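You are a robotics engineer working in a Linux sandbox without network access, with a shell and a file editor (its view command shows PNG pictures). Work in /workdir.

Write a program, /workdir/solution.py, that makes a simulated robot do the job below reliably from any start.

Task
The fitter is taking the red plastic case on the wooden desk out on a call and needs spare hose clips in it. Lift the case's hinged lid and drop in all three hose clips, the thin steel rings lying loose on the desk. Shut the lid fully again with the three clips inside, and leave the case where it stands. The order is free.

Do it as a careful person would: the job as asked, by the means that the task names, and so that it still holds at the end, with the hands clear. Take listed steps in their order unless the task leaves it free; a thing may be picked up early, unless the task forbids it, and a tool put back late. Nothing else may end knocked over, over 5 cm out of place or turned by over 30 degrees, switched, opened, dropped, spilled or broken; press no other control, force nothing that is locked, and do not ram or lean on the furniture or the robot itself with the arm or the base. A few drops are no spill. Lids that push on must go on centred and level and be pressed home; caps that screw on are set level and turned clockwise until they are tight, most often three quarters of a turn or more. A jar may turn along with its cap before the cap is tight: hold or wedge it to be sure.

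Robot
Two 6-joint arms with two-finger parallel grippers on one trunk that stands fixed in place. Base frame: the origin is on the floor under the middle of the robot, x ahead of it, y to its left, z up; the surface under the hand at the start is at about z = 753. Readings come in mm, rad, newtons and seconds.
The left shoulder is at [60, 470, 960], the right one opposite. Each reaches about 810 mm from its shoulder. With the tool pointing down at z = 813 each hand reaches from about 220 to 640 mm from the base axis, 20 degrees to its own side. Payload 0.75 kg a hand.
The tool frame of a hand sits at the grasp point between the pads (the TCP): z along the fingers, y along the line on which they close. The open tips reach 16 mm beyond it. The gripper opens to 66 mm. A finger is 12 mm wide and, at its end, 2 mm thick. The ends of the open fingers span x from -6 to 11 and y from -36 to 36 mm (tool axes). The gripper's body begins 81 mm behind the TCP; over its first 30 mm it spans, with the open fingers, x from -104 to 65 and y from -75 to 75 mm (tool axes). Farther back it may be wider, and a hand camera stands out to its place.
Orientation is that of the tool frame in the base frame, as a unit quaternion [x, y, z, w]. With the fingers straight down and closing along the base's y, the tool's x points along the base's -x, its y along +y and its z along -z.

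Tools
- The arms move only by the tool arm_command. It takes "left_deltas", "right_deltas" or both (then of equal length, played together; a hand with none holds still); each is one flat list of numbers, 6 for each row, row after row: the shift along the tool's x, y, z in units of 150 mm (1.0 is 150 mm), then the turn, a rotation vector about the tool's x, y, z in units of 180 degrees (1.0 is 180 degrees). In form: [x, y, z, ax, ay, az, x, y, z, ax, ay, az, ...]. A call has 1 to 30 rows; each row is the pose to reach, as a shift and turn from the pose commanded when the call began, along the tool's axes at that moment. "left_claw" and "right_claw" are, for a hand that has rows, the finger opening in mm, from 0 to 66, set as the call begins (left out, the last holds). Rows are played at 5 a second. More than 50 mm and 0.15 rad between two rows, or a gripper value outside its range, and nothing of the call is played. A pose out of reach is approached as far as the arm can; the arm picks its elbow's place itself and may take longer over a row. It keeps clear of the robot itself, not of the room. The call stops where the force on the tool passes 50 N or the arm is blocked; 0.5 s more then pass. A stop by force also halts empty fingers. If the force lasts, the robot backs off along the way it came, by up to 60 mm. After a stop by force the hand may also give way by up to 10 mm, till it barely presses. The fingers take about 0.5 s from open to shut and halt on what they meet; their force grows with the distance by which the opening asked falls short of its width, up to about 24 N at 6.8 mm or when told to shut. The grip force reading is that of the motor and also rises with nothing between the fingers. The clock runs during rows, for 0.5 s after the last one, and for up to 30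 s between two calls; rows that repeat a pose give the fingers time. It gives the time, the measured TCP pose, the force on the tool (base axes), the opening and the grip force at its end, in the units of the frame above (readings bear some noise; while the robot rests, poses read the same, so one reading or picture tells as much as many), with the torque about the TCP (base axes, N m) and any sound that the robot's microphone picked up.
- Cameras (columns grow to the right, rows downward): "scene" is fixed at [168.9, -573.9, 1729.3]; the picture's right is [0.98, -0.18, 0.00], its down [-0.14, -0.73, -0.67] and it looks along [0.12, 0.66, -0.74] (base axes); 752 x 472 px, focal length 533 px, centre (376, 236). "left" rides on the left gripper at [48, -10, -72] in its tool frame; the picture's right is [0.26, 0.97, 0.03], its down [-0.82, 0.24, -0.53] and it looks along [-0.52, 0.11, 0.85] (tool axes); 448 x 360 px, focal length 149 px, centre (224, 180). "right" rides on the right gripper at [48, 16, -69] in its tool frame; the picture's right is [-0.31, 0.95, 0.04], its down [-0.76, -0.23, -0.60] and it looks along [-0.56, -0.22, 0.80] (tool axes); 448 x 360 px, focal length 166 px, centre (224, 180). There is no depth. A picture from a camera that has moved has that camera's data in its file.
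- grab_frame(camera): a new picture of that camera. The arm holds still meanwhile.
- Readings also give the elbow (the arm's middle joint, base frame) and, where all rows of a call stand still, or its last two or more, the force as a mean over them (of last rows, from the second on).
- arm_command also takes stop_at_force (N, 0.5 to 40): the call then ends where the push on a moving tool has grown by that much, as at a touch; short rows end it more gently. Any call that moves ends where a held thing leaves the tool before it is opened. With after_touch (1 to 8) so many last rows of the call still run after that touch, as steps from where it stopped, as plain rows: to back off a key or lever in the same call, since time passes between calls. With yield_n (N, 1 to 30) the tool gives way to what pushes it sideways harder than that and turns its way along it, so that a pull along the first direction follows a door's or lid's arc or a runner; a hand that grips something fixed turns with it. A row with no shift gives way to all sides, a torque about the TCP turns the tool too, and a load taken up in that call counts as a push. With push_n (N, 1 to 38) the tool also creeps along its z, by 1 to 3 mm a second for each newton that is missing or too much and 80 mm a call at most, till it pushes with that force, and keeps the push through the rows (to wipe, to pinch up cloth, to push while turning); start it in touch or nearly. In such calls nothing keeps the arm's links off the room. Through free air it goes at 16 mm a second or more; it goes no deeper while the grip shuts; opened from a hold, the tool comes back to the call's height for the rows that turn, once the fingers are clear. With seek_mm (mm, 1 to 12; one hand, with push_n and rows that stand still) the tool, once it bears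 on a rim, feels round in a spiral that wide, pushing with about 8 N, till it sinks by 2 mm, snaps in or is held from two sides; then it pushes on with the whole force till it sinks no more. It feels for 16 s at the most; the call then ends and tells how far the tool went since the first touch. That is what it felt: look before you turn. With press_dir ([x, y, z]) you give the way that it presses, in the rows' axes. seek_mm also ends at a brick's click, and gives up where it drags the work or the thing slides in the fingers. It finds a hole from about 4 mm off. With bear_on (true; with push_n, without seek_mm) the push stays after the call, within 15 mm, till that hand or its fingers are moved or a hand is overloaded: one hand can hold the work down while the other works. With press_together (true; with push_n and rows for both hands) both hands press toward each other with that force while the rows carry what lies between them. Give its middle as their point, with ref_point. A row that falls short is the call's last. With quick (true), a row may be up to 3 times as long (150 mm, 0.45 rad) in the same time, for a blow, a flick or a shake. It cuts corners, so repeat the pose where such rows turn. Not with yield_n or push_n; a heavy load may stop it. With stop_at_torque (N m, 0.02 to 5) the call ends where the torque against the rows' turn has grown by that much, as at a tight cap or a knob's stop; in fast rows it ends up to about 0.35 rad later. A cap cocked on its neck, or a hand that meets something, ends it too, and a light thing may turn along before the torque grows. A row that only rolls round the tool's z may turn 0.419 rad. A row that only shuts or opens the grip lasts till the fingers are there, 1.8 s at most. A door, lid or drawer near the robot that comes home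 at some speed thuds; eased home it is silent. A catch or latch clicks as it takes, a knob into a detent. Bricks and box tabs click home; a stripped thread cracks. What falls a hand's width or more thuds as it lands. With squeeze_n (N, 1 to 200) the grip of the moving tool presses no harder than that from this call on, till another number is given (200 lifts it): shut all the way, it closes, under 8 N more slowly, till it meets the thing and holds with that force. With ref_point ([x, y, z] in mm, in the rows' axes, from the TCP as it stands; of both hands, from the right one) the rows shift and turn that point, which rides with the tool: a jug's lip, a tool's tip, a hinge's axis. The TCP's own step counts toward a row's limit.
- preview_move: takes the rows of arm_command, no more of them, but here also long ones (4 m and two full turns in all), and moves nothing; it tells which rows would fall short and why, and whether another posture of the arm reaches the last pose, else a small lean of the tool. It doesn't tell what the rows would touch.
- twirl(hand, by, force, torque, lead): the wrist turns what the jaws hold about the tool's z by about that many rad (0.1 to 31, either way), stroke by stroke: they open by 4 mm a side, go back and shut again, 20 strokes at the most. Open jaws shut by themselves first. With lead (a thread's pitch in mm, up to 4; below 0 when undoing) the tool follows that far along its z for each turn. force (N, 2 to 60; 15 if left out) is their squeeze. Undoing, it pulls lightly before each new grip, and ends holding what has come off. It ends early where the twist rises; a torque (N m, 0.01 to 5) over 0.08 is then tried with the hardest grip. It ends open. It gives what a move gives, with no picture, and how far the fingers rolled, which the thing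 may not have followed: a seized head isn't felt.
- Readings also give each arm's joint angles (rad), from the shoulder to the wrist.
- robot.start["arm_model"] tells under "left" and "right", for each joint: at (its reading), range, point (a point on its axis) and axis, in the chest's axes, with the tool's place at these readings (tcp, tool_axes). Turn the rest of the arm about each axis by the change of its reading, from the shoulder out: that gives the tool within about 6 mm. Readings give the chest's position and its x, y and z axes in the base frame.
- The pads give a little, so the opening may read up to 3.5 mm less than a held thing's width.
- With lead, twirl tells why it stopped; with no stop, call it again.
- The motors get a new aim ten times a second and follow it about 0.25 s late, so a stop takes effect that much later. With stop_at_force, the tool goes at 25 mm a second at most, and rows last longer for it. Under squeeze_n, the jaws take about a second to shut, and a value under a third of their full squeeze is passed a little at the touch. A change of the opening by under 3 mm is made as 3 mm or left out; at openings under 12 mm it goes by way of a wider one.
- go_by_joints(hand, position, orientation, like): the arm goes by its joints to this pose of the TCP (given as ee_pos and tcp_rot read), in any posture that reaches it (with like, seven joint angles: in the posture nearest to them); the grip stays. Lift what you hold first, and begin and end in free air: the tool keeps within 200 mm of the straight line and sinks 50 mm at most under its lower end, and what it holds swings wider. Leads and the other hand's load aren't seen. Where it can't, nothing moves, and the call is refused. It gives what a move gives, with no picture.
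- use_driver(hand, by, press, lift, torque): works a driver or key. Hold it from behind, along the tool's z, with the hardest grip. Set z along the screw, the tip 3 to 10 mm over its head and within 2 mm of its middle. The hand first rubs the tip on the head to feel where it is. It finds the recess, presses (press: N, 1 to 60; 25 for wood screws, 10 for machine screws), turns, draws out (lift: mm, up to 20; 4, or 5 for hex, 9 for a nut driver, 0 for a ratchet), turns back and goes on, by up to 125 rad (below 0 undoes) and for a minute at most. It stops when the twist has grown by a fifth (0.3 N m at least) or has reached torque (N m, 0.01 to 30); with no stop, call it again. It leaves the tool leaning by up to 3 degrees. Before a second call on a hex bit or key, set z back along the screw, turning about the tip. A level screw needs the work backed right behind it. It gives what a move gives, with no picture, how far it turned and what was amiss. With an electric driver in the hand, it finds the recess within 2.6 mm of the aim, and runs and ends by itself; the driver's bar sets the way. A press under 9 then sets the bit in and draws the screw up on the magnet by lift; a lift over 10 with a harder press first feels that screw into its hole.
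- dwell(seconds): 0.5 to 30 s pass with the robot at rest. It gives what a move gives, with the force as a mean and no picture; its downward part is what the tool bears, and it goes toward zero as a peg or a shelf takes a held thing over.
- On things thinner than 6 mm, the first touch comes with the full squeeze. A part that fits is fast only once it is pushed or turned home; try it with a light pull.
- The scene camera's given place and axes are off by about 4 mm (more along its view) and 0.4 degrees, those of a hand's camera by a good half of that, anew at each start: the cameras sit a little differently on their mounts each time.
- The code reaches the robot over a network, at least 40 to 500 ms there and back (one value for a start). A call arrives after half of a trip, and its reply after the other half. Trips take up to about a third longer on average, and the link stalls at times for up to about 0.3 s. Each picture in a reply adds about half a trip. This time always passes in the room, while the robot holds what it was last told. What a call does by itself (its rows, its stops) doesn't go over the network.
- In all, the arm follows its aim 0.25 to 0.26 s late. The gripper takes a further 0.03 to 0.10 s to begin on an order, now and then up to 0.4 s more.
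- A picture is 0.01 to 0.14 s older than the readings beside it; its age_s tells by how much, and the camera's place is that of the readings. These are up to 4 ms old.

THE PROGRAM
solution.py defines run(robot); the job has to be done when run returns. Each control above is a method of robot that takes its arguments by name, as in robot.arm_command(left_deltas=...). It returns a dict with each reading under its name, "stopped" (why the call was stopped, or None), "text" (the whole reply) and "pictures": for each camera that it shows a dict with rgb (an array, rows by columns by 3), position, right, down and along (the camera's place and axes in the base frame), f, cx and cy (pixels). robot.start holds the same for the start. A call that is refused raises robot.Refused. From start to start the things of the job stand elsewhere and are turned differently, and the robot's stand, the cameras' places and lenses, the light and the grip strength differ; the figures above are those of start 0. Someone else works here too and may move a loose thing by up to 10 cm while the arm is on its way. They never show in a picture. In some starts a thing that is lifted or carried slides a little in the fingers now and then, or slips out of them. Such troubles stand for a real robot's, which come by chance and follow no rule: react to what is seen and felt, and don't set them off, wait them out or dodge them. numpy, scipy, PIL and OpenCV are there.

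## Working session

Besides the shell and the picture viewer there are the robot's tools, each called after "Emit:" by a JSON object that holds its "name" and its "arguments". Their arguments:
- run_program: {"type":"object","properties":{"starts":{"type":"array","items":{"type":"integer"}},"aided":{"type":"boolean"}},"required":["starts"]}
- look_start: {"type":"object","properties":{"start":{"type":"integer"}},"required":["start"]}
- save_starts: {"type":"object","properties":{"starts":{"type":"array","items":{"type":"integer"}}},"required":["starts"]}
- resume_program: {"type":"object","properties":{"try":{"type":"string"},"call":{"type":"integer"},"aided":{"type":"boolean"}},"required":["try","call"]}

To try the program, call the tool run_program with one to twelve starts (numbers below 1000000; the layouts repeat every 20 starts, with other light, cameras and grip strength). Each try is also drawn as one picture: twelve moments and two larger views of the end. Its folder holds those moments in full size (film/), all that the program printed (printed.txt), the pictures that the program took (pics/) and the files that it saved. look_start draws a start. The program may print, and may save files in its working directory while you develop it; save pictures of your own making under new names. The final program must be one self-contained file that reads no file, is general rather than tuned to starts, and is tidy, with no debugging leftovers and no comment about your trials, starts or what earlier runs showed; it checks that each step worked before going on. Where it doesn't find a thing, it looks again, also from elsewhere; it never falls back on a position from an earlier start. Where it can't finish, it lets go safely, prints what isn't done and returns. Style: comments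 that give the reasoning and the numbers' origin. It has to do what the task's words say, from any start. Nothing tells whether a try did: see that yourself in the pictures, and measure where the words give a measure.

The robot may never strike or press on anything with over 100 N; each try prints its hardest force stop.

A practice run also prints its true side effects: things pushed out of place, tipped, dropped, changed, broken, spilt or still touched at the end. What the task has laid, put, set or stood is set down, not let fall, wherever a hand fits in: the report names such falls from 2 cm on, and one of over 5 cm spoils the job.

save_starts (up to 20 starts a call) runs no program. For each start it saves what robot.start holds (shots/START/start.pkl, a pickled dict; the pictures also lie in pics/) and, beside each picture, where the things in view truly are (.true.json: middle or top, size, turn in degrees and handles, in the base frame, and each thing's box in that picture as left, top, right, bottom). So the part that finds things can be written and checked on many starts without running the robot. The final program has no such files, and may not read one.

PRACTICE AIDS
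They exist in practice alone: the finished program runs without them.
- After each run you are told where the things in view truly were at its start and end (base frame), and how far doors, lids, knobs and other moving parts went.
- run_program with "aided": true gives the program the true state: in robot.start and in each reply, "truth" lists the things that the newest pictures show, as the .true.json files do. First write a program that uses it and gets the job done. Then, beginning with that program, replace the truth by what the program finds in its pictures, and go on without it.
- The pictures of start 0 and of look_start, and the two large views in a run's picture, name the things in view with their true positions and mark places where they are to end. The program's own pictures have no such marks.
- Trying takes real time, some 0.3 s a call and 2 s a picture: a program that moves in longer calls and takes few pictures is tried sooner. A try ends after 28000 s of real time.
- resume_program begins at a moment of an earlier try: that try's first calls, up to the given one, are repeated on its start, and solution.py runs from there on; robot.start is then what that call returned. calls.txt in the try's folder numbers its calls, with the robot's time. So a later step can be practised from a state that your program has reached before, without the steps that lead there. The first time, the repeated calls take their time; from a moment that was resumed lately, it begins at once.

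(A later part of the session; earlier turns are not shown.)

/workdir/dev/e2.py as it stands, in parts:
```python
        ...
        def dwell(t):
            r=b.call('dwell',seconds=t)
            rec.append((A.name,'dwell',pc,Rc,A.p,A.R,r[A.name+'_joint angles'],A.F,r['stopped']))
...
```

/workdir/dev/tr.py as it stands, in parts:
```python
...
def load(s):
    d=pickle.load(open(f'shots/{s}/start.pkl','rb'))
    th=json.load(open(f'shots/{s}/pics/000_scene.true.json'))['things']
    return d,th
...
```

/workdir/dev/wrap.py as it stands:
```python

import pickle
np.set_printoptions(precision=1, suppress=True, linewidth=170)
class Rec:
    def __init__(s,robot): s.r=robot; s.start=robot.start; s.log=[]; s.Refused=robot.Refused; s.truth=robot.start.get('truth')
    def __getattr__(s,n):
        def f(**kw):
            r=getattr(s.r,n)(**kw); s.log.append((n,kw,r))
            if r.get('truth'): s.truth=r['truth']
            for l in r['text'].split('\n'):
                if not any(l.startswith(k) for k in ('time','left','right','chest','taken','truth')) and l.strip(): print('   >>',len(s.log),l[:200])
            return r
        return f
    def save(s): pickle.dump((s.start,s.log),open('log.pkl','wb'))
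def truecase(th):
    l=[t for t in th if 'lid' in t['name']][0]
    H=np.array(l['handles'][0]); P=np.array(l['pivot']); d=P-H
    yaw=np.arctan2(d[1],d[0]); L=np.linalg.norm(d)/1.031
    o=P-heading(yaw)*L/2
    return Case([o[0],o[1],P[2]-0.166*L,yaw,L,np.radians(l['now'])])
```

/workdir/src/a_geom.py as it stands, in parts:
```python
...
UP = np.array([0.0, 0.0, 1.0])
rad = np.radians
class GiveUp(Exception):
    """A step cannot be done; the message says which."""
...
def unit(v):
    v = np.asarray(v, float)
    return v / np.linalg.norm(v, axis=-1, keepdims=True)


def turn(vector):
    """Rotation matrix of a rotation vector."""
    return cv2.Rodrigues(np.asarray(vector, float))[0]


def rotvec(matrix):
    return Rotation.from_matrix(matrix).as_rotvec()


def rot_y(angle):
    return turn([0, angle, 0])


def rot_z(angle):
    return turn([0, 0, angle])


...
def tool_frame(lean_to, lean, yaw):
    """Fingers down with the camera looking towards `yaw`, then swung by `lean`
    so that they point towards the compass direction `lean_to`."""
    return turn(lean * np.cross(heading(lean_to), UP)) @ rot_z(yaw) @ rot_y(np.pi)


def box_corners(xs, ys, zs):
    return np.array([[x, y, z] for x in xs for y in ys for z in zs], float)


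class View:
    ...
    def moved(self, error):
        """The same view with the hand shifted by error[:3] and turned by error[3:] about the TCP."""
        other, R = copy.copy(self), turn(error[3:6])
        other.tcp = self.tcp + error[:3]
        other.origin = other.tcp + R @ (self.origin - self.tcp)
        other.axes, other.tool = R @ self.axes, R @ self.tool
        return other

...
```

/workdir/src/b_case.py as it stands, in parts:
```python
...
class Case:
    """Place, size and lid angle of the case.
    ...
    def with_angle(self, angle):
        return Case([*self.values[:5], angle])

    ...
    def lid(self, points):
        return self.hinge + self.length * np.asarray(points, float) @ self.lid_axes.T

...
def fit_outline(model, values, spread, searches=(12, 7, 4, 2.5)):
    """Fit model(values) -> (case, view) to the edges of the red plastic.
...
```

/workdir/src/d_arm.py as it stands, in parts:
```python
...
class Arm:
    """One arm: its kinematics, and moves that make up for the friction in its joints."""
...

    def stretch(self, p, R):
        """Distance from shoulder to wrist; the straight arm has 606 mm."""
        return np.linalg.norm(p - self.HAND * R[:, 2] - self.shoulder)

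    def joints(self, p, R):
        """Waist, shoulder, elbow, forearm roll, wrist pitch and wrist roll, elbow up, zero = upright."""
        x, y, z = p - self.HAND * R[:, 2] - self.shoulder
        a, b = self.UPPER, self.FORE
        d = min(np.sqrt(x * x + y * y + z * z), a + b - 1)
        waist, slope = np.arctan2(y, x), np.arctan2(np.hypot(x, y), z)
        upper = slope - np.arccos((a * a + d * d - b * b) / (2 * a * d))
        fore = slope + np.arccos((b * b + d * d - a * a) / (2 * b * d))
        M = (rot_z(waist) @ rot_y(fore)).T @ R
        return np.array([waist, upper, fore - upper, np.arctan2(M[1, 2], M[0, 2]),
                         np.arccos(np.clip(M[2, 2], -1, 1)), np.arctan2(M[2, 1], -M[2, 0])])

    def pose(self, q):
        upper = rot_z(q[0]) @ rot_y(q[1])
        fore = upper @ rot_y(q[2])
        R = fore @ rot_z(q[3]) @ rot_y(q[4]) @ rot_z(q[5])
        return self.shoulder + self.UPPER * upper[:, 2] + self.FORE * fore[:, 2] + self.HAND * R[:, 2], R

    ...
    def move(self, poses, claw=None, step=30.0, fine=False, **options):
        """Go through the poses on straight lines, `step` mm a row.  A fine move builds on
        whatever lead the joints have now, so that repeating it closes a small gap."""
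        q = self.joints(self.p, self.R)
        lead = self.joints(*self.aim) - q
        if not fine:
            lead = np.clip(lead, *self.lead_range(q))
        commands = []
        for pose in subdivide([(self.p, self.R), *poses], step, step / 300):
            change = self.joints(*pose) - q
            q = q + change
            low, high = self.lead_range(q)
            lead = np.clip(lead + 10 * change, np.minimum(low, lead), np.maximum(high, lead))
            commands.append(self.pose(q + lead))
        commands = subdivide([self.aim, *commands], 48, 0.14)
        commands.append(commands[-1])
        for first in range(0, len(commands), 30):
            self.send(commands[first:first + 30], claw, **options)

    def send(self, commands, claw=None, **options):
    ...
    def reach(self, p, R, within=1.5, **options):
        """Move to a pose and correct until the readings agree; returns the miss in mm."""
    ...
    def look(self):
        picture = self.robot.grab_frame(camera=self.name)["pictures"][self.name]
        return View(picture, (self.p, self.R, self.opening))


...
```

View /workdir/dev/m.png

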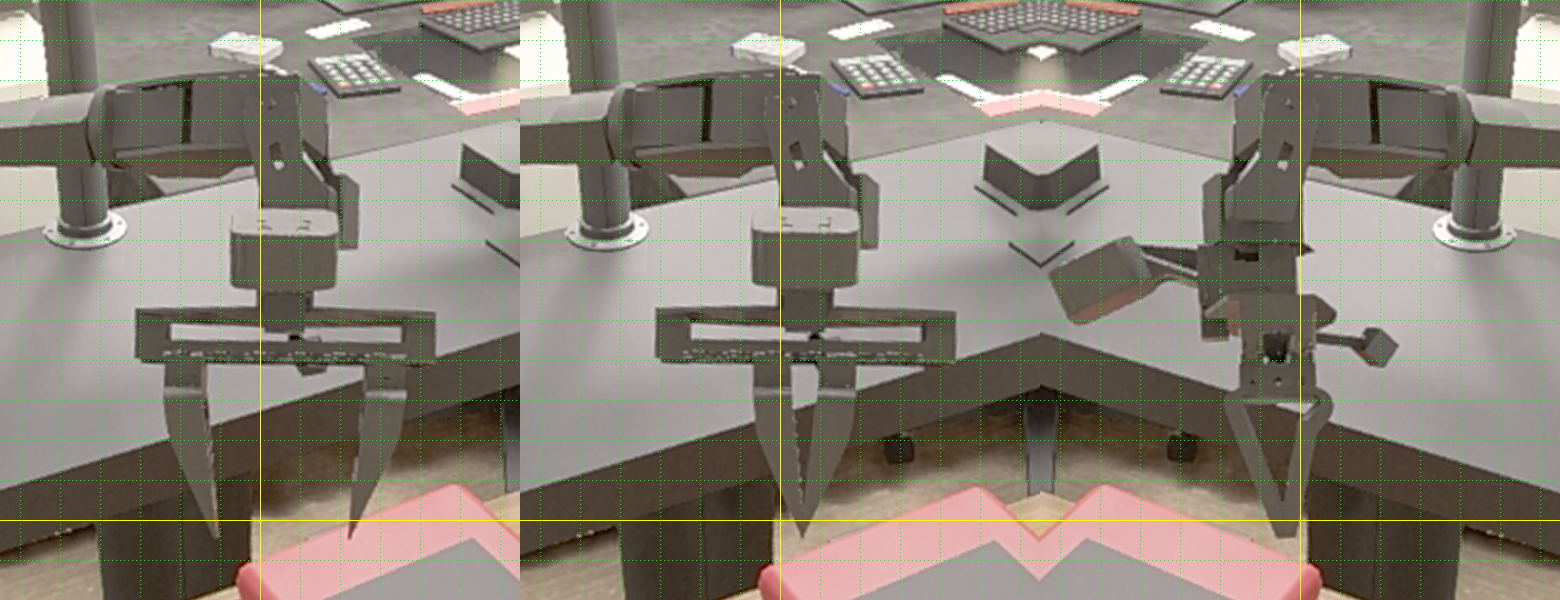

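```bash
cd /workdir; cat > src/e_room.py <<'E'
# ---------------------------------------------------------------- clearance

TIP = np.array([0.0, 0.0, 16.0])    # the finger ends, in the tool frame


def finger_points(opening):
    """The fingers' outer edges, measured off side views: wedges that flare by about 20 degrees."""
    return np.array([[x * (6 + 0.31 * s), y * (opening / 2 + 2 + 0.36 * s), 16 - s]
                     for s in np.arange(0, 66, 4) for x in (-1, 1) for y in (-1, 0, 1)])


BODY_POINTS = np.vstack([
    box_corners((-26, 0, 26), np.linspace(-75, 75, 7), (-72, -90, -108)),     # rail
    box_corners((40, 62), (-28, 0, 28), (-60, -84)),                          # hand camera
    box_corners((-113, -90, -65), (-24, 24), (-90, -115, -140)),              # housing opposite
    box_corners((-40, 0, 30), (-35, 0, 35), np.linspace(-230, -130, 5))])     # motor and wrist


def box_distance(points, origin, axes, low, high):
    """Distance of the nearest point from a box, negative inside it."""
    local = (points - origin) @ axes
    out = np.maximum(np.asarray(low) - local, local - np.asarray(high))
    return (np.linalg.norm(np.maximum(out, 0), axis=1) + np.minimum(out.max(1), 0)).min()


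def lid_distance(points, case):
    L, r = case.length, case.ROUND
    slab = box_distance(points, case.hinge, case.lid_axes, L * np.array([r - 1, r - case.HALF_WIDTH, r]),
                        L * np.array([-r, case.HALF_WIDTH - r, case.LID_TOP - r])) - r * L
    return min(slab, box_distance(points, case.hinge, case.lid_axes, L * case.TAB[0], L * case.TAB[-1]))


def base_distance(points, case):
    return box_distance(points, case.origin, case.axes, case.length * case.BASE[0], case.length * case.BASE[-1])


def clearance(arm, p, R, case):
    """Room in mm round the hand's body and the forearm; very negative if the arm cannot take the pose."""
    q = arm.joints(p, R)
    # Stay 15 mm short of the straight arm and off the wrist's limits and its straight, singular pose.
    if not (230 < arm.stretch(p, R) < 591 and 0.3 < q[4] < 2.1 and abs(q[3]) < 2.2 and abs(q[5]) < 2.9):
        return -1000.0
    body = p + BODY_POINTS @ R.T
    wrist, elbow = p - arm.HAND * R[:, 2], arm.shoulder + arm.UPPER * (rot_z(q[0]) @ rot_y(q[1]))[:, 2]
    forearm = np.linspace(wrist, elbow, 10)
    # The robot's own platform, triangulated in scene pictures, reaches to x = 190 and z = 850.
    platform = box_distance(body, 0, np.eye(3), (-200, -600, 805), (190, 600, 850))
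    return min(platform, body[:, 2].min() - case.desk, base_distance(body, case),
               lid_distance(body, case), lid_distance(forearm, case) - 38)


E
cat > dev/e6.py <<'E'
def contact(case,R,radius,lateral,side):
    """TCP at which the shut fingers touch the lid from below (side -1) or above (+1)"""
    way=side*(case.lid_axes[:,2] if side<0 else UP)
    p=case.lid([-radius,lateral,0.02])-R@TIP
    f=finger_points(0)@R.T
    for _ in range(40):
        d=lid_distance(p+f,case)
        if d>-0.2: break
        p=p+way*max(-d,1.0)
    return p
def best(arm,case,angles,radius,side,want):
    out=[]
    for psi in range(0,61,10):
        for tau in range(30,91,5):
            a=case.yaw-arm.side*rad(psi); R=tool_frame(a,rad(tau),a); lat=arm.side*0.05*psi/50
            m=1e9
            for th in angles:
                c=case.with_angle(th); p=contact(c,R,radius,lat,side)
                m=min(m,clearance(arm,p,R,c),clearance(arm,p+side*c.lid_axes[:,2]*10,R,c),clearance(arm,p+side*c.lid_axes[:,2]*10-c.lid_axes[:,0]*25,R,c))
                if m<0: break
            out.append((min(m,10)*10-abs(tau-want)-0.1*psi,psi,tau,m,R,lat))
    return max(out,key=lambda o:o[0])
def run(robot):
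    rb=Rec(robot); rd=dict(robot.start); case=truecase(rb.truth)
    A=Arm(rb,rd,'left' if case.lid([-.8,0,0])[1]>0 else 'right'); n=A.name
    def show(tag,p): print(tag,'err',A.p-p,'lead',A.aim[0]-A.p,'F',rd[n+'_wrist_force'])
    def tr():
        c=truecase(rb.truth); b=[t for t in rb.truth if t['name']=='red tool case' and 'tilt' in t]
        print('        true',(c.values-c0.values*[1,1,1,1,1,0])*[1,1,1,57.3,1,57.3],b and b[0]['tilt']); return c
    c0=case; err=np.zeros(6)
    try:
        A.move([(np.array([300,A.side*200,1100.]),A.R)],claw=0)
        for goal,radius,side,want in [(14,1.018,-1,90),(35,.95,-1,90),(55,.95,-1,90),(25,.92,1,70),(0,.92,1,30)]:
            angles=np.linspace(case.angle,rad(goal),3)
            sc,psi,tau,m,R,lat=best(A,case,angles,radius,side,want); print('STROKE',n,goal,'psi',psi,'tau',tau,'clear %.0f'%m)
            p=contact(case,R,radius,lat,side); gap=side*case.lid_axes[:,2]*12; back=-unit(case.lid_axes[:,0]+R[:,2])*((1.06-radius)*case.length+25)
            if side>0: back=UP*20
            pre=p+gap+back
            if goal==14: A.move([(pre+UP*100-err[:3],R)])
            if side>0: A.move([(np.r_[A.p[:2],max(A.p[2],pre[2]+20)],A.R)])
            A.reach(pre-err[:3],R); v=A.look(); tr()
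            err,sh=fit_outline(lambda e:(case,v.moved(e)),err,[10,10,10,.07,.07,.07],(25,14,7,4,2.5)); print('  hand err',err[:3],np.degrees(err[3:]),'share %.2f'%sh)
            Rt=turn(err[3:])@R
            p=contact(case,Rt,radius,lat,side)-err[:3]
            A.reach(p+gap,R,step=10,within=3); show('in',p+gap)
            angs=np.linspace(case.angle,rad(goal),int(abs(goal-np.degrees(case.angle))/1.5)+2)
            P=[(contact(case.with_angle(a),Rt,radius,lat,side)-err[:3],R) for a in angs]
            if goal==14:
                for q in P[:6]: A.move([q],step=8,fine=True); show(' lift',q[0]); A.look(); tr()
                P=P[6:]
            A.move(P,step=10,fine=goal==14); show('end',P[-1][0]); A.look(); case=tr()
            if goal==0:
                for k in range(4): A.send([(A.aim[0]-UP*7,A.aim[1])]*3); show(' press',P[-1][0]); A.look(); tr()
            gap=side*case.lid_axes[:,2]*15; back=-unit(case.lid_axes[:,0]+R[:,2])*((1.06-radius)*case.length+25)
            A.move([(A.p+gap,R),(A.p+gap+back,R)],step=15); A.look(); case=tr()
    finally: rb.save()
E
cat src/a_geom.py src/b_case.py src/d_arm.py src/e_room.py dev/wrap.py dev/e6.py > solution.py
cat > dev/sum.sh <<'E'
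for d in "$@"; do echo "== $d"; cat $d/printed.txt; done
E
```

```text
(no output)
```

Emit:
{"name": "run_program", "arguments": {"starts": [6,1], "aided": true}}

```text
start 6: the program ran to its end; ended at 262 s after 147 calls; force stops 0; side effects: none; picture: runs/009_start6/film.png
truly, at the start (base frame, mm): tool case lid middle [466.0, 40.0, 829.0], turned to -0.0 degrees (shut 0.0, open 60.0); hose clip middle [383.0, -311.0, 755.0], turned 157.0 degrees; hose clip middle [320.0, 237.0, 755.0], turned 25.0 degrees; hose clip middle [517.0, -170.0, 755.0], turned 106.0 degrees
truly, at the end (base frame, mm): tool case lid middle [466.0, 40.0, 829.0], turned to -0.0 degrees (shut 0.0, open 60.0); hose clip middle [383.0, -311.0, 755.0], turned 157.0 degrees; hose clip middle [320.0, 237.0, 755.0], turned 25.0 degrees; hose clip middle [517.0, -170.0, 755.0], turned 106.0 degrees
truly, parts that move: tool case lid turns from 0 (shut) to 60 (open) degrees: -0 at the start, -0 to -0 on the way, -0 at the end
283.3 -219.8 -819. ] F [9.3, 6.2, -14.4]
        true [0. 0. 0. 0. 0. 0.] []
 lift err [-307.1  255.5  738.9] lead [ 268.2  -87.4 -832.3] F [5.8, 4.8, -7.2]
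        true [0. 0. 0. 0. 0. 0.] []
 lift err [-199.1  195.3  447.3] lead [ 494.7  154.6 -423.5] F [-2.6, 1.3, 4.8]
        true [0. 0. 0. 0. 0. 0.] []
 lift err [-203.2  125.   456.5] lead [ 144.7  288.5 -947. ] F [5.6, 10.0, -6.6]
        true [0. 0. 0. 0. 0. 0.] []
end err [-199.1  129.1  430.9] lead [  57.4  316.6 -987.6] F [-7.3, -10.4, 5.1]
        true [0. 0. 0. 0. 0. 0.] []
        true [0. 0. 0. 0. 0. 0.] []
STROKE left 35 psi 0 tau 30 clear -7
        true [0. 0. 0. 0. 0. 0.] []
  hand err [ -3.9 -13.4  -2.4] [-1.5 -1.2 -0.4] share 0.00
in err [-95.9 285.  387.8] lead [ 329.1  138.2 -717.6] F [-3.8, 3.8, -6.6]
end err [-169.3  290.6  192. ] lead [ 170.4 -288.8 -169.9] F [-2.2, -4.8, -6.8]
        true [0. 0. 0. 0. 0. 0.] []
        true [0. 0. 0. 0. 0. 0.] []
STROKE left 55 psi 0 tau 30 clear -7
        true [0. 0. 0. 0. 0. 0.] []
  hand err [ -3.9 -13.4  -2.4] [-1.5 -1.2 -0.4] share 0.00
in err [-91.5 153.2 368. ] lead [ 361.4  195.5 -720.4] F [3.6, 11.3, -1.5]
end err [-797.7   30.3 -161.3] lead [799.2 -29.5 160.6] F [39.0, 14.2, 9.7]
        true [0. 0. 0. 0. 0. 0.] []
        true [0. 0. 0. 0. 0. 0.] []
STROKE left 25 psi 0 tau 50 clear 14
        true [0. 0. 0. 0. 0. 0.] []
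  hand err [ -3.9 -13.4  -2.4] [-1.5 -1.2 -0.4] share 0.00
in err [-417.9  127.7  100.9] lead [-263.4  715.8  -88.6] F [5.3, 3.0, -2.5]
end err [-329.    10.3  216. ] lead [ 330.2   -7.6 -195.2] F [1.0, -1.7, -7.4]
        true [0. 0. 0. 0. 0. 0.] []
        true [0. 0. 0. 0. 0. 0.] []
STROKE left 0 psi 0 tau 30 clear 47
        true [0. 0. 0. 0. 0. 0.] []
  hand err [ -4.6 -14.1  -1.4] [-2.1 -0.9 -1.9] share 1.00
in err [-498.7  -10.3  394.8] lead [-230.6  861.5 -287.3] F [20.8, 18.3, -11.3]
end err [-498.2  -10.6  405.7] lead [ 500.1   10.8 -407.2] F [-20.7, -10.4, 16.2]
        true [0. 0. 0. 0. 0. 0.] []
 press err [-498.2  -10.6  405.5] lead [ 500.1   10.8 -414. ] F [-19.7, -10.8, 17.3]
        true [0. 0. 0. 0. 0. 0.] []
 press err [-498.2  -10.6  405.5] lead [ 500.1   10.8 -421. ] F [-19.7, -9.5, 16.2]
        true [0. 0. 0. 0. 0. 0.] []
 press err [-498.2  -10.6  405.5] lead [ 500.1   10.8 -428. ] F [-20.0, -10.5, 16.3]
        true [0. 0. 0. 0. 0. 0.] []
 press err [-498.1  -10.6  405.4] lead [ 500.    10.8 -434.9] F [-19.2, -10.1, 15.8]
        true [0. 0. 0. 0. 0. 0.] []
        true [0. 0. 0. 0. 0. 0.] []

start 1: the program ran to its end; ended at 98 s after 78 calls; force stops 0; side effects: tool case was pushed out of place; picture: runs/009_start1/film.png
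truly, at the start (base frame, mm): tool case lid middle [557.0, -49.0, 827.0], turned to -0.0 degrees (shut 0.0, open 60.0); hose clip middle [356.0, -373.0, 752.0], turned -177.0 degrees; hose clip middle [426.0, 232.0, 752.0], turned -13.0 degrees; hose clip middle [519.0, -263.0, 752.0], turned -112.0 degrees
truly, at the end (base frame, mm): tool case lid middle [610.0, -45.0, 827.0], turned to -0.0 degrees (shut 0.0, open 60.0); hose clip middle [356.0, -373.0, 752.0], turned -177.0 degrees; hose clip middle [426.0, 232.0, 752.0], turned -13.0 degrees; hose clip middle [519.0, -263.0, 752.0], turned -112.0 degrees; threading die middle [490.0, -104.0, 759.0], turned -98.0 degrees; threading die middle [503.0, 35.0, 759.0], turned -100.0 degrees; red tool case middle [611.0, -45.0, 776.0], turned -96.0 degrees; threading die middle [619.0, 26.0, 759.0], turned -99.0 degrees
truly, parts that move: tool case lid turns from 0 (shut) to 60 (open) degrees: -0 at the start, -0 to 54.9 on the way, -0 at the end
-0.2  0.2  0.9  0.2] 0
 lift err [0.3 0.1 6.4] lead [ 1.6  7.4 26.4] F [6.4, 19.9, -12.8]
        true [11.6 -1.  -0.1  0.   0.8  2.6] 0
 lift err [-1.  -0.8  0. ] lead [ 5.7  6.9 28.4] F [-2.2, 1.7, -11.6]
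        true [11.6 -1.  -0.1  0.   0.8  2.7] 0
 lift err [-1.6 -1.4 -1.5] lead [ 6.9  6.4 29.9] F [-2.3, 0.8, -12.8]
        true [11.7 -0.9 -0.1 -0.   0.6  4.2] 0
end err [-0.3 -0.8 -2.6] lead [ 6.2  3.8 33. ] F [-4.2, -3.1, -13.3]
        true [11.4 -1.2 -0.2  0.1  1.1 11.5] 0
        true [11.5 -1.  -0.2  0.   1.   3. ] 0
STROKE right 35 psi 0 tau 55 clear 10
        true [11.6 -1.  -0.1  0.   0.8  2.6] 0
  hand err [-3.2 -2.7  2.8] [ 2.1 -0.7  0.3] share 1.00
in err [-1.  -0.8 -1.3] lead [ 6.7 -5.  -0.5] F [-4.4, 3.4, 4.0]
end err [-2.3 -0.1 -7. ] lead [ 3.3 -3.2 33.7] F [-3.6, -2.8, -11.4]
        true [35.6 -1.1 -0.2 -0.6  1.1 31.4] 0
        true [35.6 -1.1 -0.2 -0.6  1.1 31.4] 0
STROKE right 55 psi 0 tau 90 clear 58
        true [35.6 -1.1 -0.2 -0.6  1.1 31.4] 0
  hand err [-2.7  2.4  0.4] [ 1.8 -1.   0.4] share 0.95
in err [-0.3  0.8 -0.3] lead [-0.9  2.8 26.1] F [-1.0, -3.2, -8.5]
end err [-0.7  3.2 -6.6] lead [ 3.2 -3.2  6.4] F [-18.7, -20.5, -1.8]
        true [35.4 -1.3 -0.2 -0.5  1.4 54.9] 0
        true [35.4 -1.3 -0.2 -0.5  1.4 54.9] 0
STROKE right 25 psi 10 tau 70 clear 35
        true [35.4 -1.3 -0.2 -0.5  1.4 54.9] 0
  hand err [-3.3  2.6 -0. ] [ 1.6  0.  -2. ] share 0.80
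in err [ 0.4 -0.5 -1.3] lead [-4.5 -7.7 27.7] F [21.6, 26.1, 8.0]
end err [-5.7  3.1  0.4] lead [ 3.6 -3.9 -6.3] F [-2.3, 2.6, 8.0]
        true [46.9 -0.3 -0.1 -0.9  0.6 25.8] 0
        true [47.7 -0.3 -0.2 -0.8  1.  25.7] 0
STROKE right 0 psi 10 tau 30 clear 64
        true [47.7 -0.3 -0.2 -0.8  1.  25.7] 0
  hand err [-3.   1.4  2.1] [ 0.1  0.6 -2.8] share 0.76
in err [ 0.5  0.2 -0.9] lead [-1.1 -4.5 25.6] F [20.8, 27.6, 7.7]
   >> 67 heard: click
end err [0.7 0.7 4.9] lead [ -3.5  -0.7 -10.2] F [0.1, 2.2, 13.7]
        true [47.5 -0.6 -0.2 -0.8  1.3  0. ] 0
 press err [1.9 2.4 5. ] lead [ -4.7  -2.4 -17.3] F [-0.2, 4.0, 19.3]
        true [49.   0.9 -0.1 -0.9  0.5  0. ] 0
 press err [3.  3.8 5. ] lead [ -5.8  -3.8 -24.3] F [-1.7, 1.6, 21.7]
        true [50.   1.9 -0.1 -1.2  0.6  0. ] 0
 press err [4.2 5.6 4.8] lead [ -7.   -5.6 -31.1] F [-0.7, 4.4, 27.2]
        true [51.   3.4 -0.1 -1.4  0.7  0. ] 0
 press err [5.4 7.  4.6] lead [ -8.2  -7.  -37.9] F [-2.2, 3.7, 30.3]
        true [52.   4.3 -0.2 -1.7  0.9  0. ] 0
        true [52.   4.3 -0.2 -1.7  0.9  0. ] 0
```

```bash
cd /workdir; head -16 runs/009_start6/printed.txt; head -14 runs/009_start1/printed.txt
```

```text
STROKE left 14 psi 0 tau 90 clear -18
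        true [0. 0. 0. 0. 0. 0.] 0
  hand err [ -3.9 -13.3  -2.6] [-1.4 -0.5 -0. ] share 0.91
in err [-107.8  354.   593.5] lead [ 488.  -108.1 -630.4] F [0.2, 0.9, -9.1]
 lift err [ 61.4 339.6 804.1] lead [ -556.1     3.1 -1207.6] F [-6.0, 3.7, -17.0]
        true [0. 0. 0. 0. 0. 0.] []
 lift err [116.  286.8 604.6] lead [-704.1  199.7 -486.3] F [-5.0, 6.7, -4.3]
        true [0. 0. 0. 0. 0. 0.] []
 lift err [-323.4  311.2  757.4] lead [ 283.3 -219.8 -819. ] F [9.3, 6.2, -14.4]
        true [0. 0. 0. 0. 0. 0.] []
 lift err [-307.1  255.5  738.9] lead [ 268.2  -87.4 -832.3] F [5.8, 4.8, -7.2]
        true [0. 0. 0. 0. 0. 0.] []
 lift err [-199.1  195.3  447.3] lead [ 494.7  154.6 -423.5] F [-2.6, 1.3, 4.8]
        true [0. 0. 0. 0. 0. 0.] []
 lift err [-203.2  125.   456.5] lead [ 144.7  288.5 -947. ] F [5.6, 10.0, -6.6]
        true [0. 0. 0. 0. 0. 0.] []
STROKE right 14 psi 0 tau 45 clear 17
        true [0. 0. 0. 0. 0. 0.] 0
  hand err [-1.4 -0.6  2.9] [ 1.4 -0.5 -1.2] share 1.00
in err [-1.   0.  -1.5] lead [ 6.8 10.6 25.3] F [-5.2, -2.8, -7.7]
 lift err [-1.1 -1.  -6.1] lead [ 7.2  7.7 29.9] F [-1.1, 6.3, -13.7]
        true [0. 0. 0. 0. 0. 0.] 0
 lift err [-2.2 -4.6 -6.1] lead [ 7.1  5.6 31.2] F [2.6, 16.2, -17.0]
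        true [ 2.5 -1.  -0.1  0.3  0.9  0.1] 0
 lift err [-0.8 -2.4 -1.7] lead [ 6.2 10.8 35.8] F [-1.9, -1.0, -16.5]
        true [10.5 -1.5 -0.2  0.2  0.9  0.2] 0
 lift err [0.3 0.1 6.4] lead [ 1.6  7.4 26.4] F [6.4, 19.9, -12.8]
        true [11.6 -1.  -0.1  0.   0.8  2.6] 0
 lift err [-1.  -0.8  0. ] lead [ 5.7  6.9 28.4] F [-2.2, 1.7, -11.6]
        true [11.6 -1.  -0.1  0.   0.8  2.7] 0
```

```bash
cd /workdir; cat > dev/t3.py <<'E'
import sys,time; sys.path.insert(0,'dev')
import tr
exec(''.join(open('src/'+f).read() for f in ('a_geom.py','b_case.py','d_arm.py','e_room.py'))+open('dev/e6.py').read())
np.set_printoptions(precision=2, suppress=True, linewidth=180)
def mk(n):
    return Arm(None,{n+'_ee_pos':[300,0,1000],n+'_tcp_rot':[0,1,0,0]},n)
for x,psi,tau in [(280,0,35),(280,0,40),(280,30,40),(280,30,45),(280,50,55),(280,50,60),(320,0,60),(320,0,65),(320,30,65),(320,30,70),(320,50,70)]:
    R=tool_frame(-rad(psi),rad(tau),-rad(psi)); p=np.array([x,40,797.])-R@TIP; b=p+BODY_POINTS@R.T
    ds=[box_distance(b[i:i+1],0,np.eye(3),(-200,-600,805),(190,600,850)) for i in range(len(b))]
    print(x,psi,tau,'%.0f'%min(ds),BODY_POINTS[np.argmin(ds)],mk('left').joints(p,R))
d,th=tr.load(1); case=Case(tr.truecase(th)); A=mk('right')
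for psi in (0,20,40,50,60):
  for tau in (45,55,65,75):
    a=case.yaw+rad(psi); R=tool_frame(a,rad(tau),a); p=contact(case,R,1.025,-0.05*psi/50,-1); b=p+BODY_POINTS@R.T
    print(psi,tau,p,'plat %.0f desk %.0f base %.0f lid %.0f fing %.0f'%(box_distance(b,0,np.eye(3),(-200,-600,805),(190,600,850)),b[:,2].min()-case.desk,base_distance(b,case),lid_distance(b,case),base_distance(p+finger_points(0)@R.T,case)),A.joints(p,R))
E
python3 dev/t3.py
```

```text
280 0 35 -7 [ 62. -28. -84.] [-1.35  0.79  1.51  0.82  0.87 -1.9 ]
280 0 40 -16 [ 62. -28. -84.] [-1.38  0.81  1.53  0.93  0.9  -2.02]
280 30 40 -16 [ 62. -28. -84.] [-1.3   0.67  1.81  1.34  0.48 -1.95]
280 30 45 -19 [ 62. -28. -84.] [-1.33  0.69  1.85  1.57  0.53 -2.21]
280 50 55 -21 [ 26. -75. -72.] [-1.22  0.69  2.05  2.61  0.59 -2.89]
280 50 60 -22 [ 26. -75. -90.] [-1.24  0.73  2.07  2.67  0.74 -2.97]
320 0 60 -6 [  30.  -35. -130.] [-1.4   0.95  1.52  1.34  1.07 -2.36]
320 0 65 -15 [  30.  -35. -130.] [-1.42  0.99  1.51  1.41  1.14 -2.43]
320 30 65 -14 [  26.  -75. -108.] [-1.3   0.84  1.9   2.16  0.88 -2.78]
320 30 70 -22 [  30.  -35. -155.] [-1.32  0.89  1.91  2.21  0.99 -2.85]
320 50 70 -14 [  30.  -35. -180.] [-1.13  0.85  2.04  2.85  0.98 -3.07]
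0 45 [356.77 -34.33 786.96] plat 42 desk 39 base 74 lid 48 fing 5 [ 1.23  0.97  1.35 -1.05  0.91  2.03]
0 55 [354.99 -34.2  793.97] plat 20 desk 31 base 84 lid 57 fing 6 [ 1.28  1.    1.37 -1.24  1.01  2.21]
0 65 [353.59 -34.1  800.34] plat -1 desk 23 base 92 lid 66 fing 7 [ 1.32  1.05  1.37 -1.39  1.14  2.35]
0 75 [352.64 -34.03 801.9 ] plat -21 desk 11 base 93 lid 70 fing 7 [ 1.35  1.13  1.35 -1.52  1.28  2.45]
20 45 [356.65 -45.46 776.73] plat 35 desk 28 base 48 lid 27 fing 4 [ 1.18  0.88  1.61 -1.42  0.59  2.12]
20 55 [354.93 -45.95 788.03] plat 17 desk 25 base 57 lid 40 fing 5 [ 1.22  0.89  1.67 -1.69  0.73  2.41]
20 65 [353.58 -46.33 794.42] plat -7 desk 17 base 62 lid 50 fing 6 [ 1.26  0.94  1.7  -1.87  0.91  2.6 ]
20 75 [352.67 -46.59 796.67] plat -22 desk 5 base 64 lid 57 fing 7 [ 1.29  1.02  1.69 -1.98  1.11  2.73]
40 45 [357.84 -56.21 779.98] plat 45 desk 32 base 25 lid 5 fing 5 [ 1.07  0.79  1.78 -2.07  0.35  2.41]
40 55 [356.39 -57.26 790.57] plat 23 desk 27 base 30 lid 14 fing 5 [ 1.09  0.8   1.87 -2.38  0.57  2.75]
40 65 [355.26 -58.08 794.51] plat 2 desk 17 base 30 lid 21 fing 6 [ 1.12  0.86  1.91 -2.52  0.82  2.91]
40 75 [354.48 -58.64 796.67] plat -22 desk 5 base 29 lid 27 fing 7 [ 1.14  0.95  1.92 -2.57  1.08  2.99]
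50 45 [358.87 -61.31 776.58] plat 49 desk 28 base 12 lid -2 fing 5 [ 0.99  0.78  1.83 -2.63  0.28  2.79]
50 55 [357.62 -62.6  788.21] plat 33 desk 25 base 18 lid 6 fing 5 [ 1.01  0.79  1.92 -2.81  0.54  2.97]
50 65 [356.65 -63.6  794.3 ] plat 5 desk 17 base 21 lid 10 fing 6 [ 1.02  0.84  1.97 -2.87  0.82  3.05]
50 75 [355.98 -64.28 796.85] plat -19 desk 6 base 19 lid 15 fing 7 [ 1.03  0.94  1.98 -2.89  1.09  3.09]
60 45 [360.13 -66.17 790.73] plat 55 desk 42 base 19 lid -1 fing 4 [ 0.91  0.73  1.86  2.96  0.24 -3.01]
60 55 [359.13 -67.65 797.97] plat 49 desk 35 base 16 lid 4 fing 6 [ 0.91  0.75  1.95  3.04  0.52 -3.09]
60 65 [358.34 -68.8  800.33] plat 25 desk 23 base 14 lid 9 fing 6 [ 0.91  0.82  2.    3.06  0.81 -3.11]
60 75 [357.81 -69.59 801.9 ] plat 10 desk 11 base 15 lid 12 fing 7 [ 0.9   0.91  2.01  3.06  1.1  -3.12]
```

```bash
cd /workdir; python3 - <<'E'
s=open('src/e_room.py').read()
a=s.index('BODY_POINTS = '); b=s.index('def box_distance')
s=s[:a]+'''BODY_POINTS = np.vstack([
    box_corners((-19, 19), np.linspace(-75, 75, 7), (-78,)),                  # rail
    box_corners((-25, 0, 25), np.linspace(-75, 75, 7), (-104,)),
    box_corners((40, 59), (-24, 0, 24), (-62, -82)),                          # hand camera
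    box_corners((-113, -90, -65), (-24, 24), (-92, -115, -140)),              # housing opposite
    [[30 * np.cos(a), 30 * np.sin(a), z] for a in np.arange(8) * np.pi / 4
     for z in np.linspace(-230, -130, 6)]])                                   # motor and wrist


'''+s[b:]
a=s.index('    q = arm.joints(p, R)'); b=s.index('    body = p +')
s=s[:a]+'''    if not arm.can_take(p, R):
        return -1000.0
    q = arm.joints(p, R)
'''+s[b:]
open('src/e_room.py','w').write(s)
s=open('src/d_arm.py').read()
a=s.index('    def stretch('); b=s.index('    def joints(')
s=s[:a]+'''    def can_take(self, p, R, slack=0.0):
        """Whether a pose keeps 15 mm short of the straight arm and off the wrist's limits and its
        straight, singular posture.  Plans are made without slack; a slack of 1 uses most of that reserve."""
        stretch, q = np.linalg.norm(p - self.HAND * R[:, 2] - self.shoulder), self.joints(p, R)
        return (170 < stretch < 591 + 12 * slack and 0.35 - 0.2 * slack < q[4] < 2.05 + 0.12 * slack
                and max(abs(q[3]), abs(q[5])) < 2.8 + 0.2 * slack)

'''+s[b:]
s=s.replace('''            change = self.joints(*pose) - q
''','''            change = self.joints(*pose) - q
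            if not self.can_take(*pose, slack=1) or np.abs(change).max() > 1:
                raise GiveUp(f"the {self.name} arm cannot follow its path")
''')
open('src/d_arm.py','w').write(s)
E
cat > dev/e7.py <<'E'
def contact(case,R,depth,side=-1):
    way=side*(case.lid_axes[:,2] if side<0 else UP)
    p=case.lid([case.TAB_FRONT+depth/case.length,0,0.02])-R@TIP
    f=finger_points(0)@R.T
    for _ in range(40):
        d=lid_distance(p+f,case)
        if d>-0.2: break
        p=p+way*max(-d,1.0)
    return p
def frames(arm,case):
    for psi in range(0,51,10):
        for tau in range(30,91,5):
            a=case.yaw-arm.side*rad(psi); yield psi,tau,tool_frame(a,rad(tau),a)
def run(robot):
    rb=Rec(robot); rd=dict(robot.start); case=truecase(rb.truth)
    A=Arm(rb,rd,'left' if case.lid([-.8,0,0])[1]>0 else 'right'); n=A.name
    def show(tag,p): print(tag,'err',A.p-p,'lead',A.aim[0]-A.p,'F',rd[n+'_wrist_force'])
    c0=case; err=np.zeros(6)
    def look(wide=False):
        nonlocal case,err
        v=A.look(); c=truecase(rb.truth); b=[t for t in rb.truth if t['name']=='red tool case' and 'tilt' in t]
        x,sh=fit_outline(lambda e:(case.with_angle(e[6]),v.moved(e)),[*err,case.angle],[10,10,10,.07,.07,.07,.08],(25,14,7,4,2.5))
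        err=x[:6]; case=case.with_angle(x[6]); w=v.moved(err)
        tip=(w.tcp+w.tool@TIP-case.lid([case.TAB_FRONT,0,case.TAB_UNDER]))@case.lid_axes
        print('        true',(c.values-c0.values*[1,1,1,1,1,0])[[0,1,3,5]]*[1,1,57.3,57.3],b and b[0]['tilt'],'| fit',err[:3],np.degrees(x[3:]),'share %.2f'%sh,'tip',tip)
    try:
        A.move([(np.array([300,A.side*200,1100.]),A.R)],claw=0)
        out=[]
        for psi,tau,R in frames(A,case):
            p=contact(case,R,11)-UP*8; m=min(clearance(A,p,R,case),clearance(A,p-case.axes[:,0]*18,R,case))
            out.append((min(m,4)*10+tau-0.1*psi,psi,tau,m,R))
        _,psi,tau,m,R=max(out,key=lambda o:o[0]); print('HOOK',n,psi,tau,'%.0f'%m)
        pre=contact(case,R,11)-UP*8-case.axes[:,0]*18
        A.move([(pre+UP*150,R),(pre+UP*60,R)]); look()
        A.reach(contact(case,turn(err[3:])@R,11)-UP*8-case.axes[:,0]*18-err[:3],R,within=3); look()
        p=contact(case,turn(err[3:])@R,11)-UP*8-err[:3]; A.reach(p,R,step=8,within=2); show('in',p); look()
        d0=11
        for goal,d in [(6,11),(14,14),(28,18),(42,20),(55,20)]:
            a0=case.angle
            if rad(goal-3)<a0: continue
            def path(R1):
                w=rotvec(R1@R.T); out=[]
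                for t in np.linspace(0,1,7)[1:]:
                    c=case.with_angle(a0+t*(rad(goal)-a0)); Rt=turn(w*t)@R
                    out.append((contact(c,turn(err[3:])@Rt,d0+t*(d-d0))-err[:3],Rt,c))
                return out
            R1=R
            if goal>6:
                out=[]
                for psi,tau,Rc in frames(A,case):
                    if np.linalg.norm(rotvec(Rc@R.T))>rad(36): continue
                    m=min(clearance(A,*x) for x in path(Rc)[1::2]); out.append((min(m,6)*10+min(tau,85)-0.1*psi,psi,tau,m,Rc))
                _,psi,tau,m,R1=max(out,key=lambda o:o[0]); print('SEG',goal,psi,tau,'%.0f'%m)
            P=[x[:2] for x in path(R1)]; A.move(P,step=10); R=R1; d0=d; show('lift %d'%goal,P[-1][0]); look()
        gap=-case.lid_axes[:,2]*15; back=-case.axes[:,0]*50
        A.move([(A.p+gap,R),(A.p+gap+back,R)],step=15); look(); rb.dwell(seconds=10); look()
    finally: rb.save()
E
cat src/a_geom.py src/b_case.py src/d_arm.py src/e_room.py dev/wrap.py dev/e7.py > solution.py
```

```text
(no output)
```

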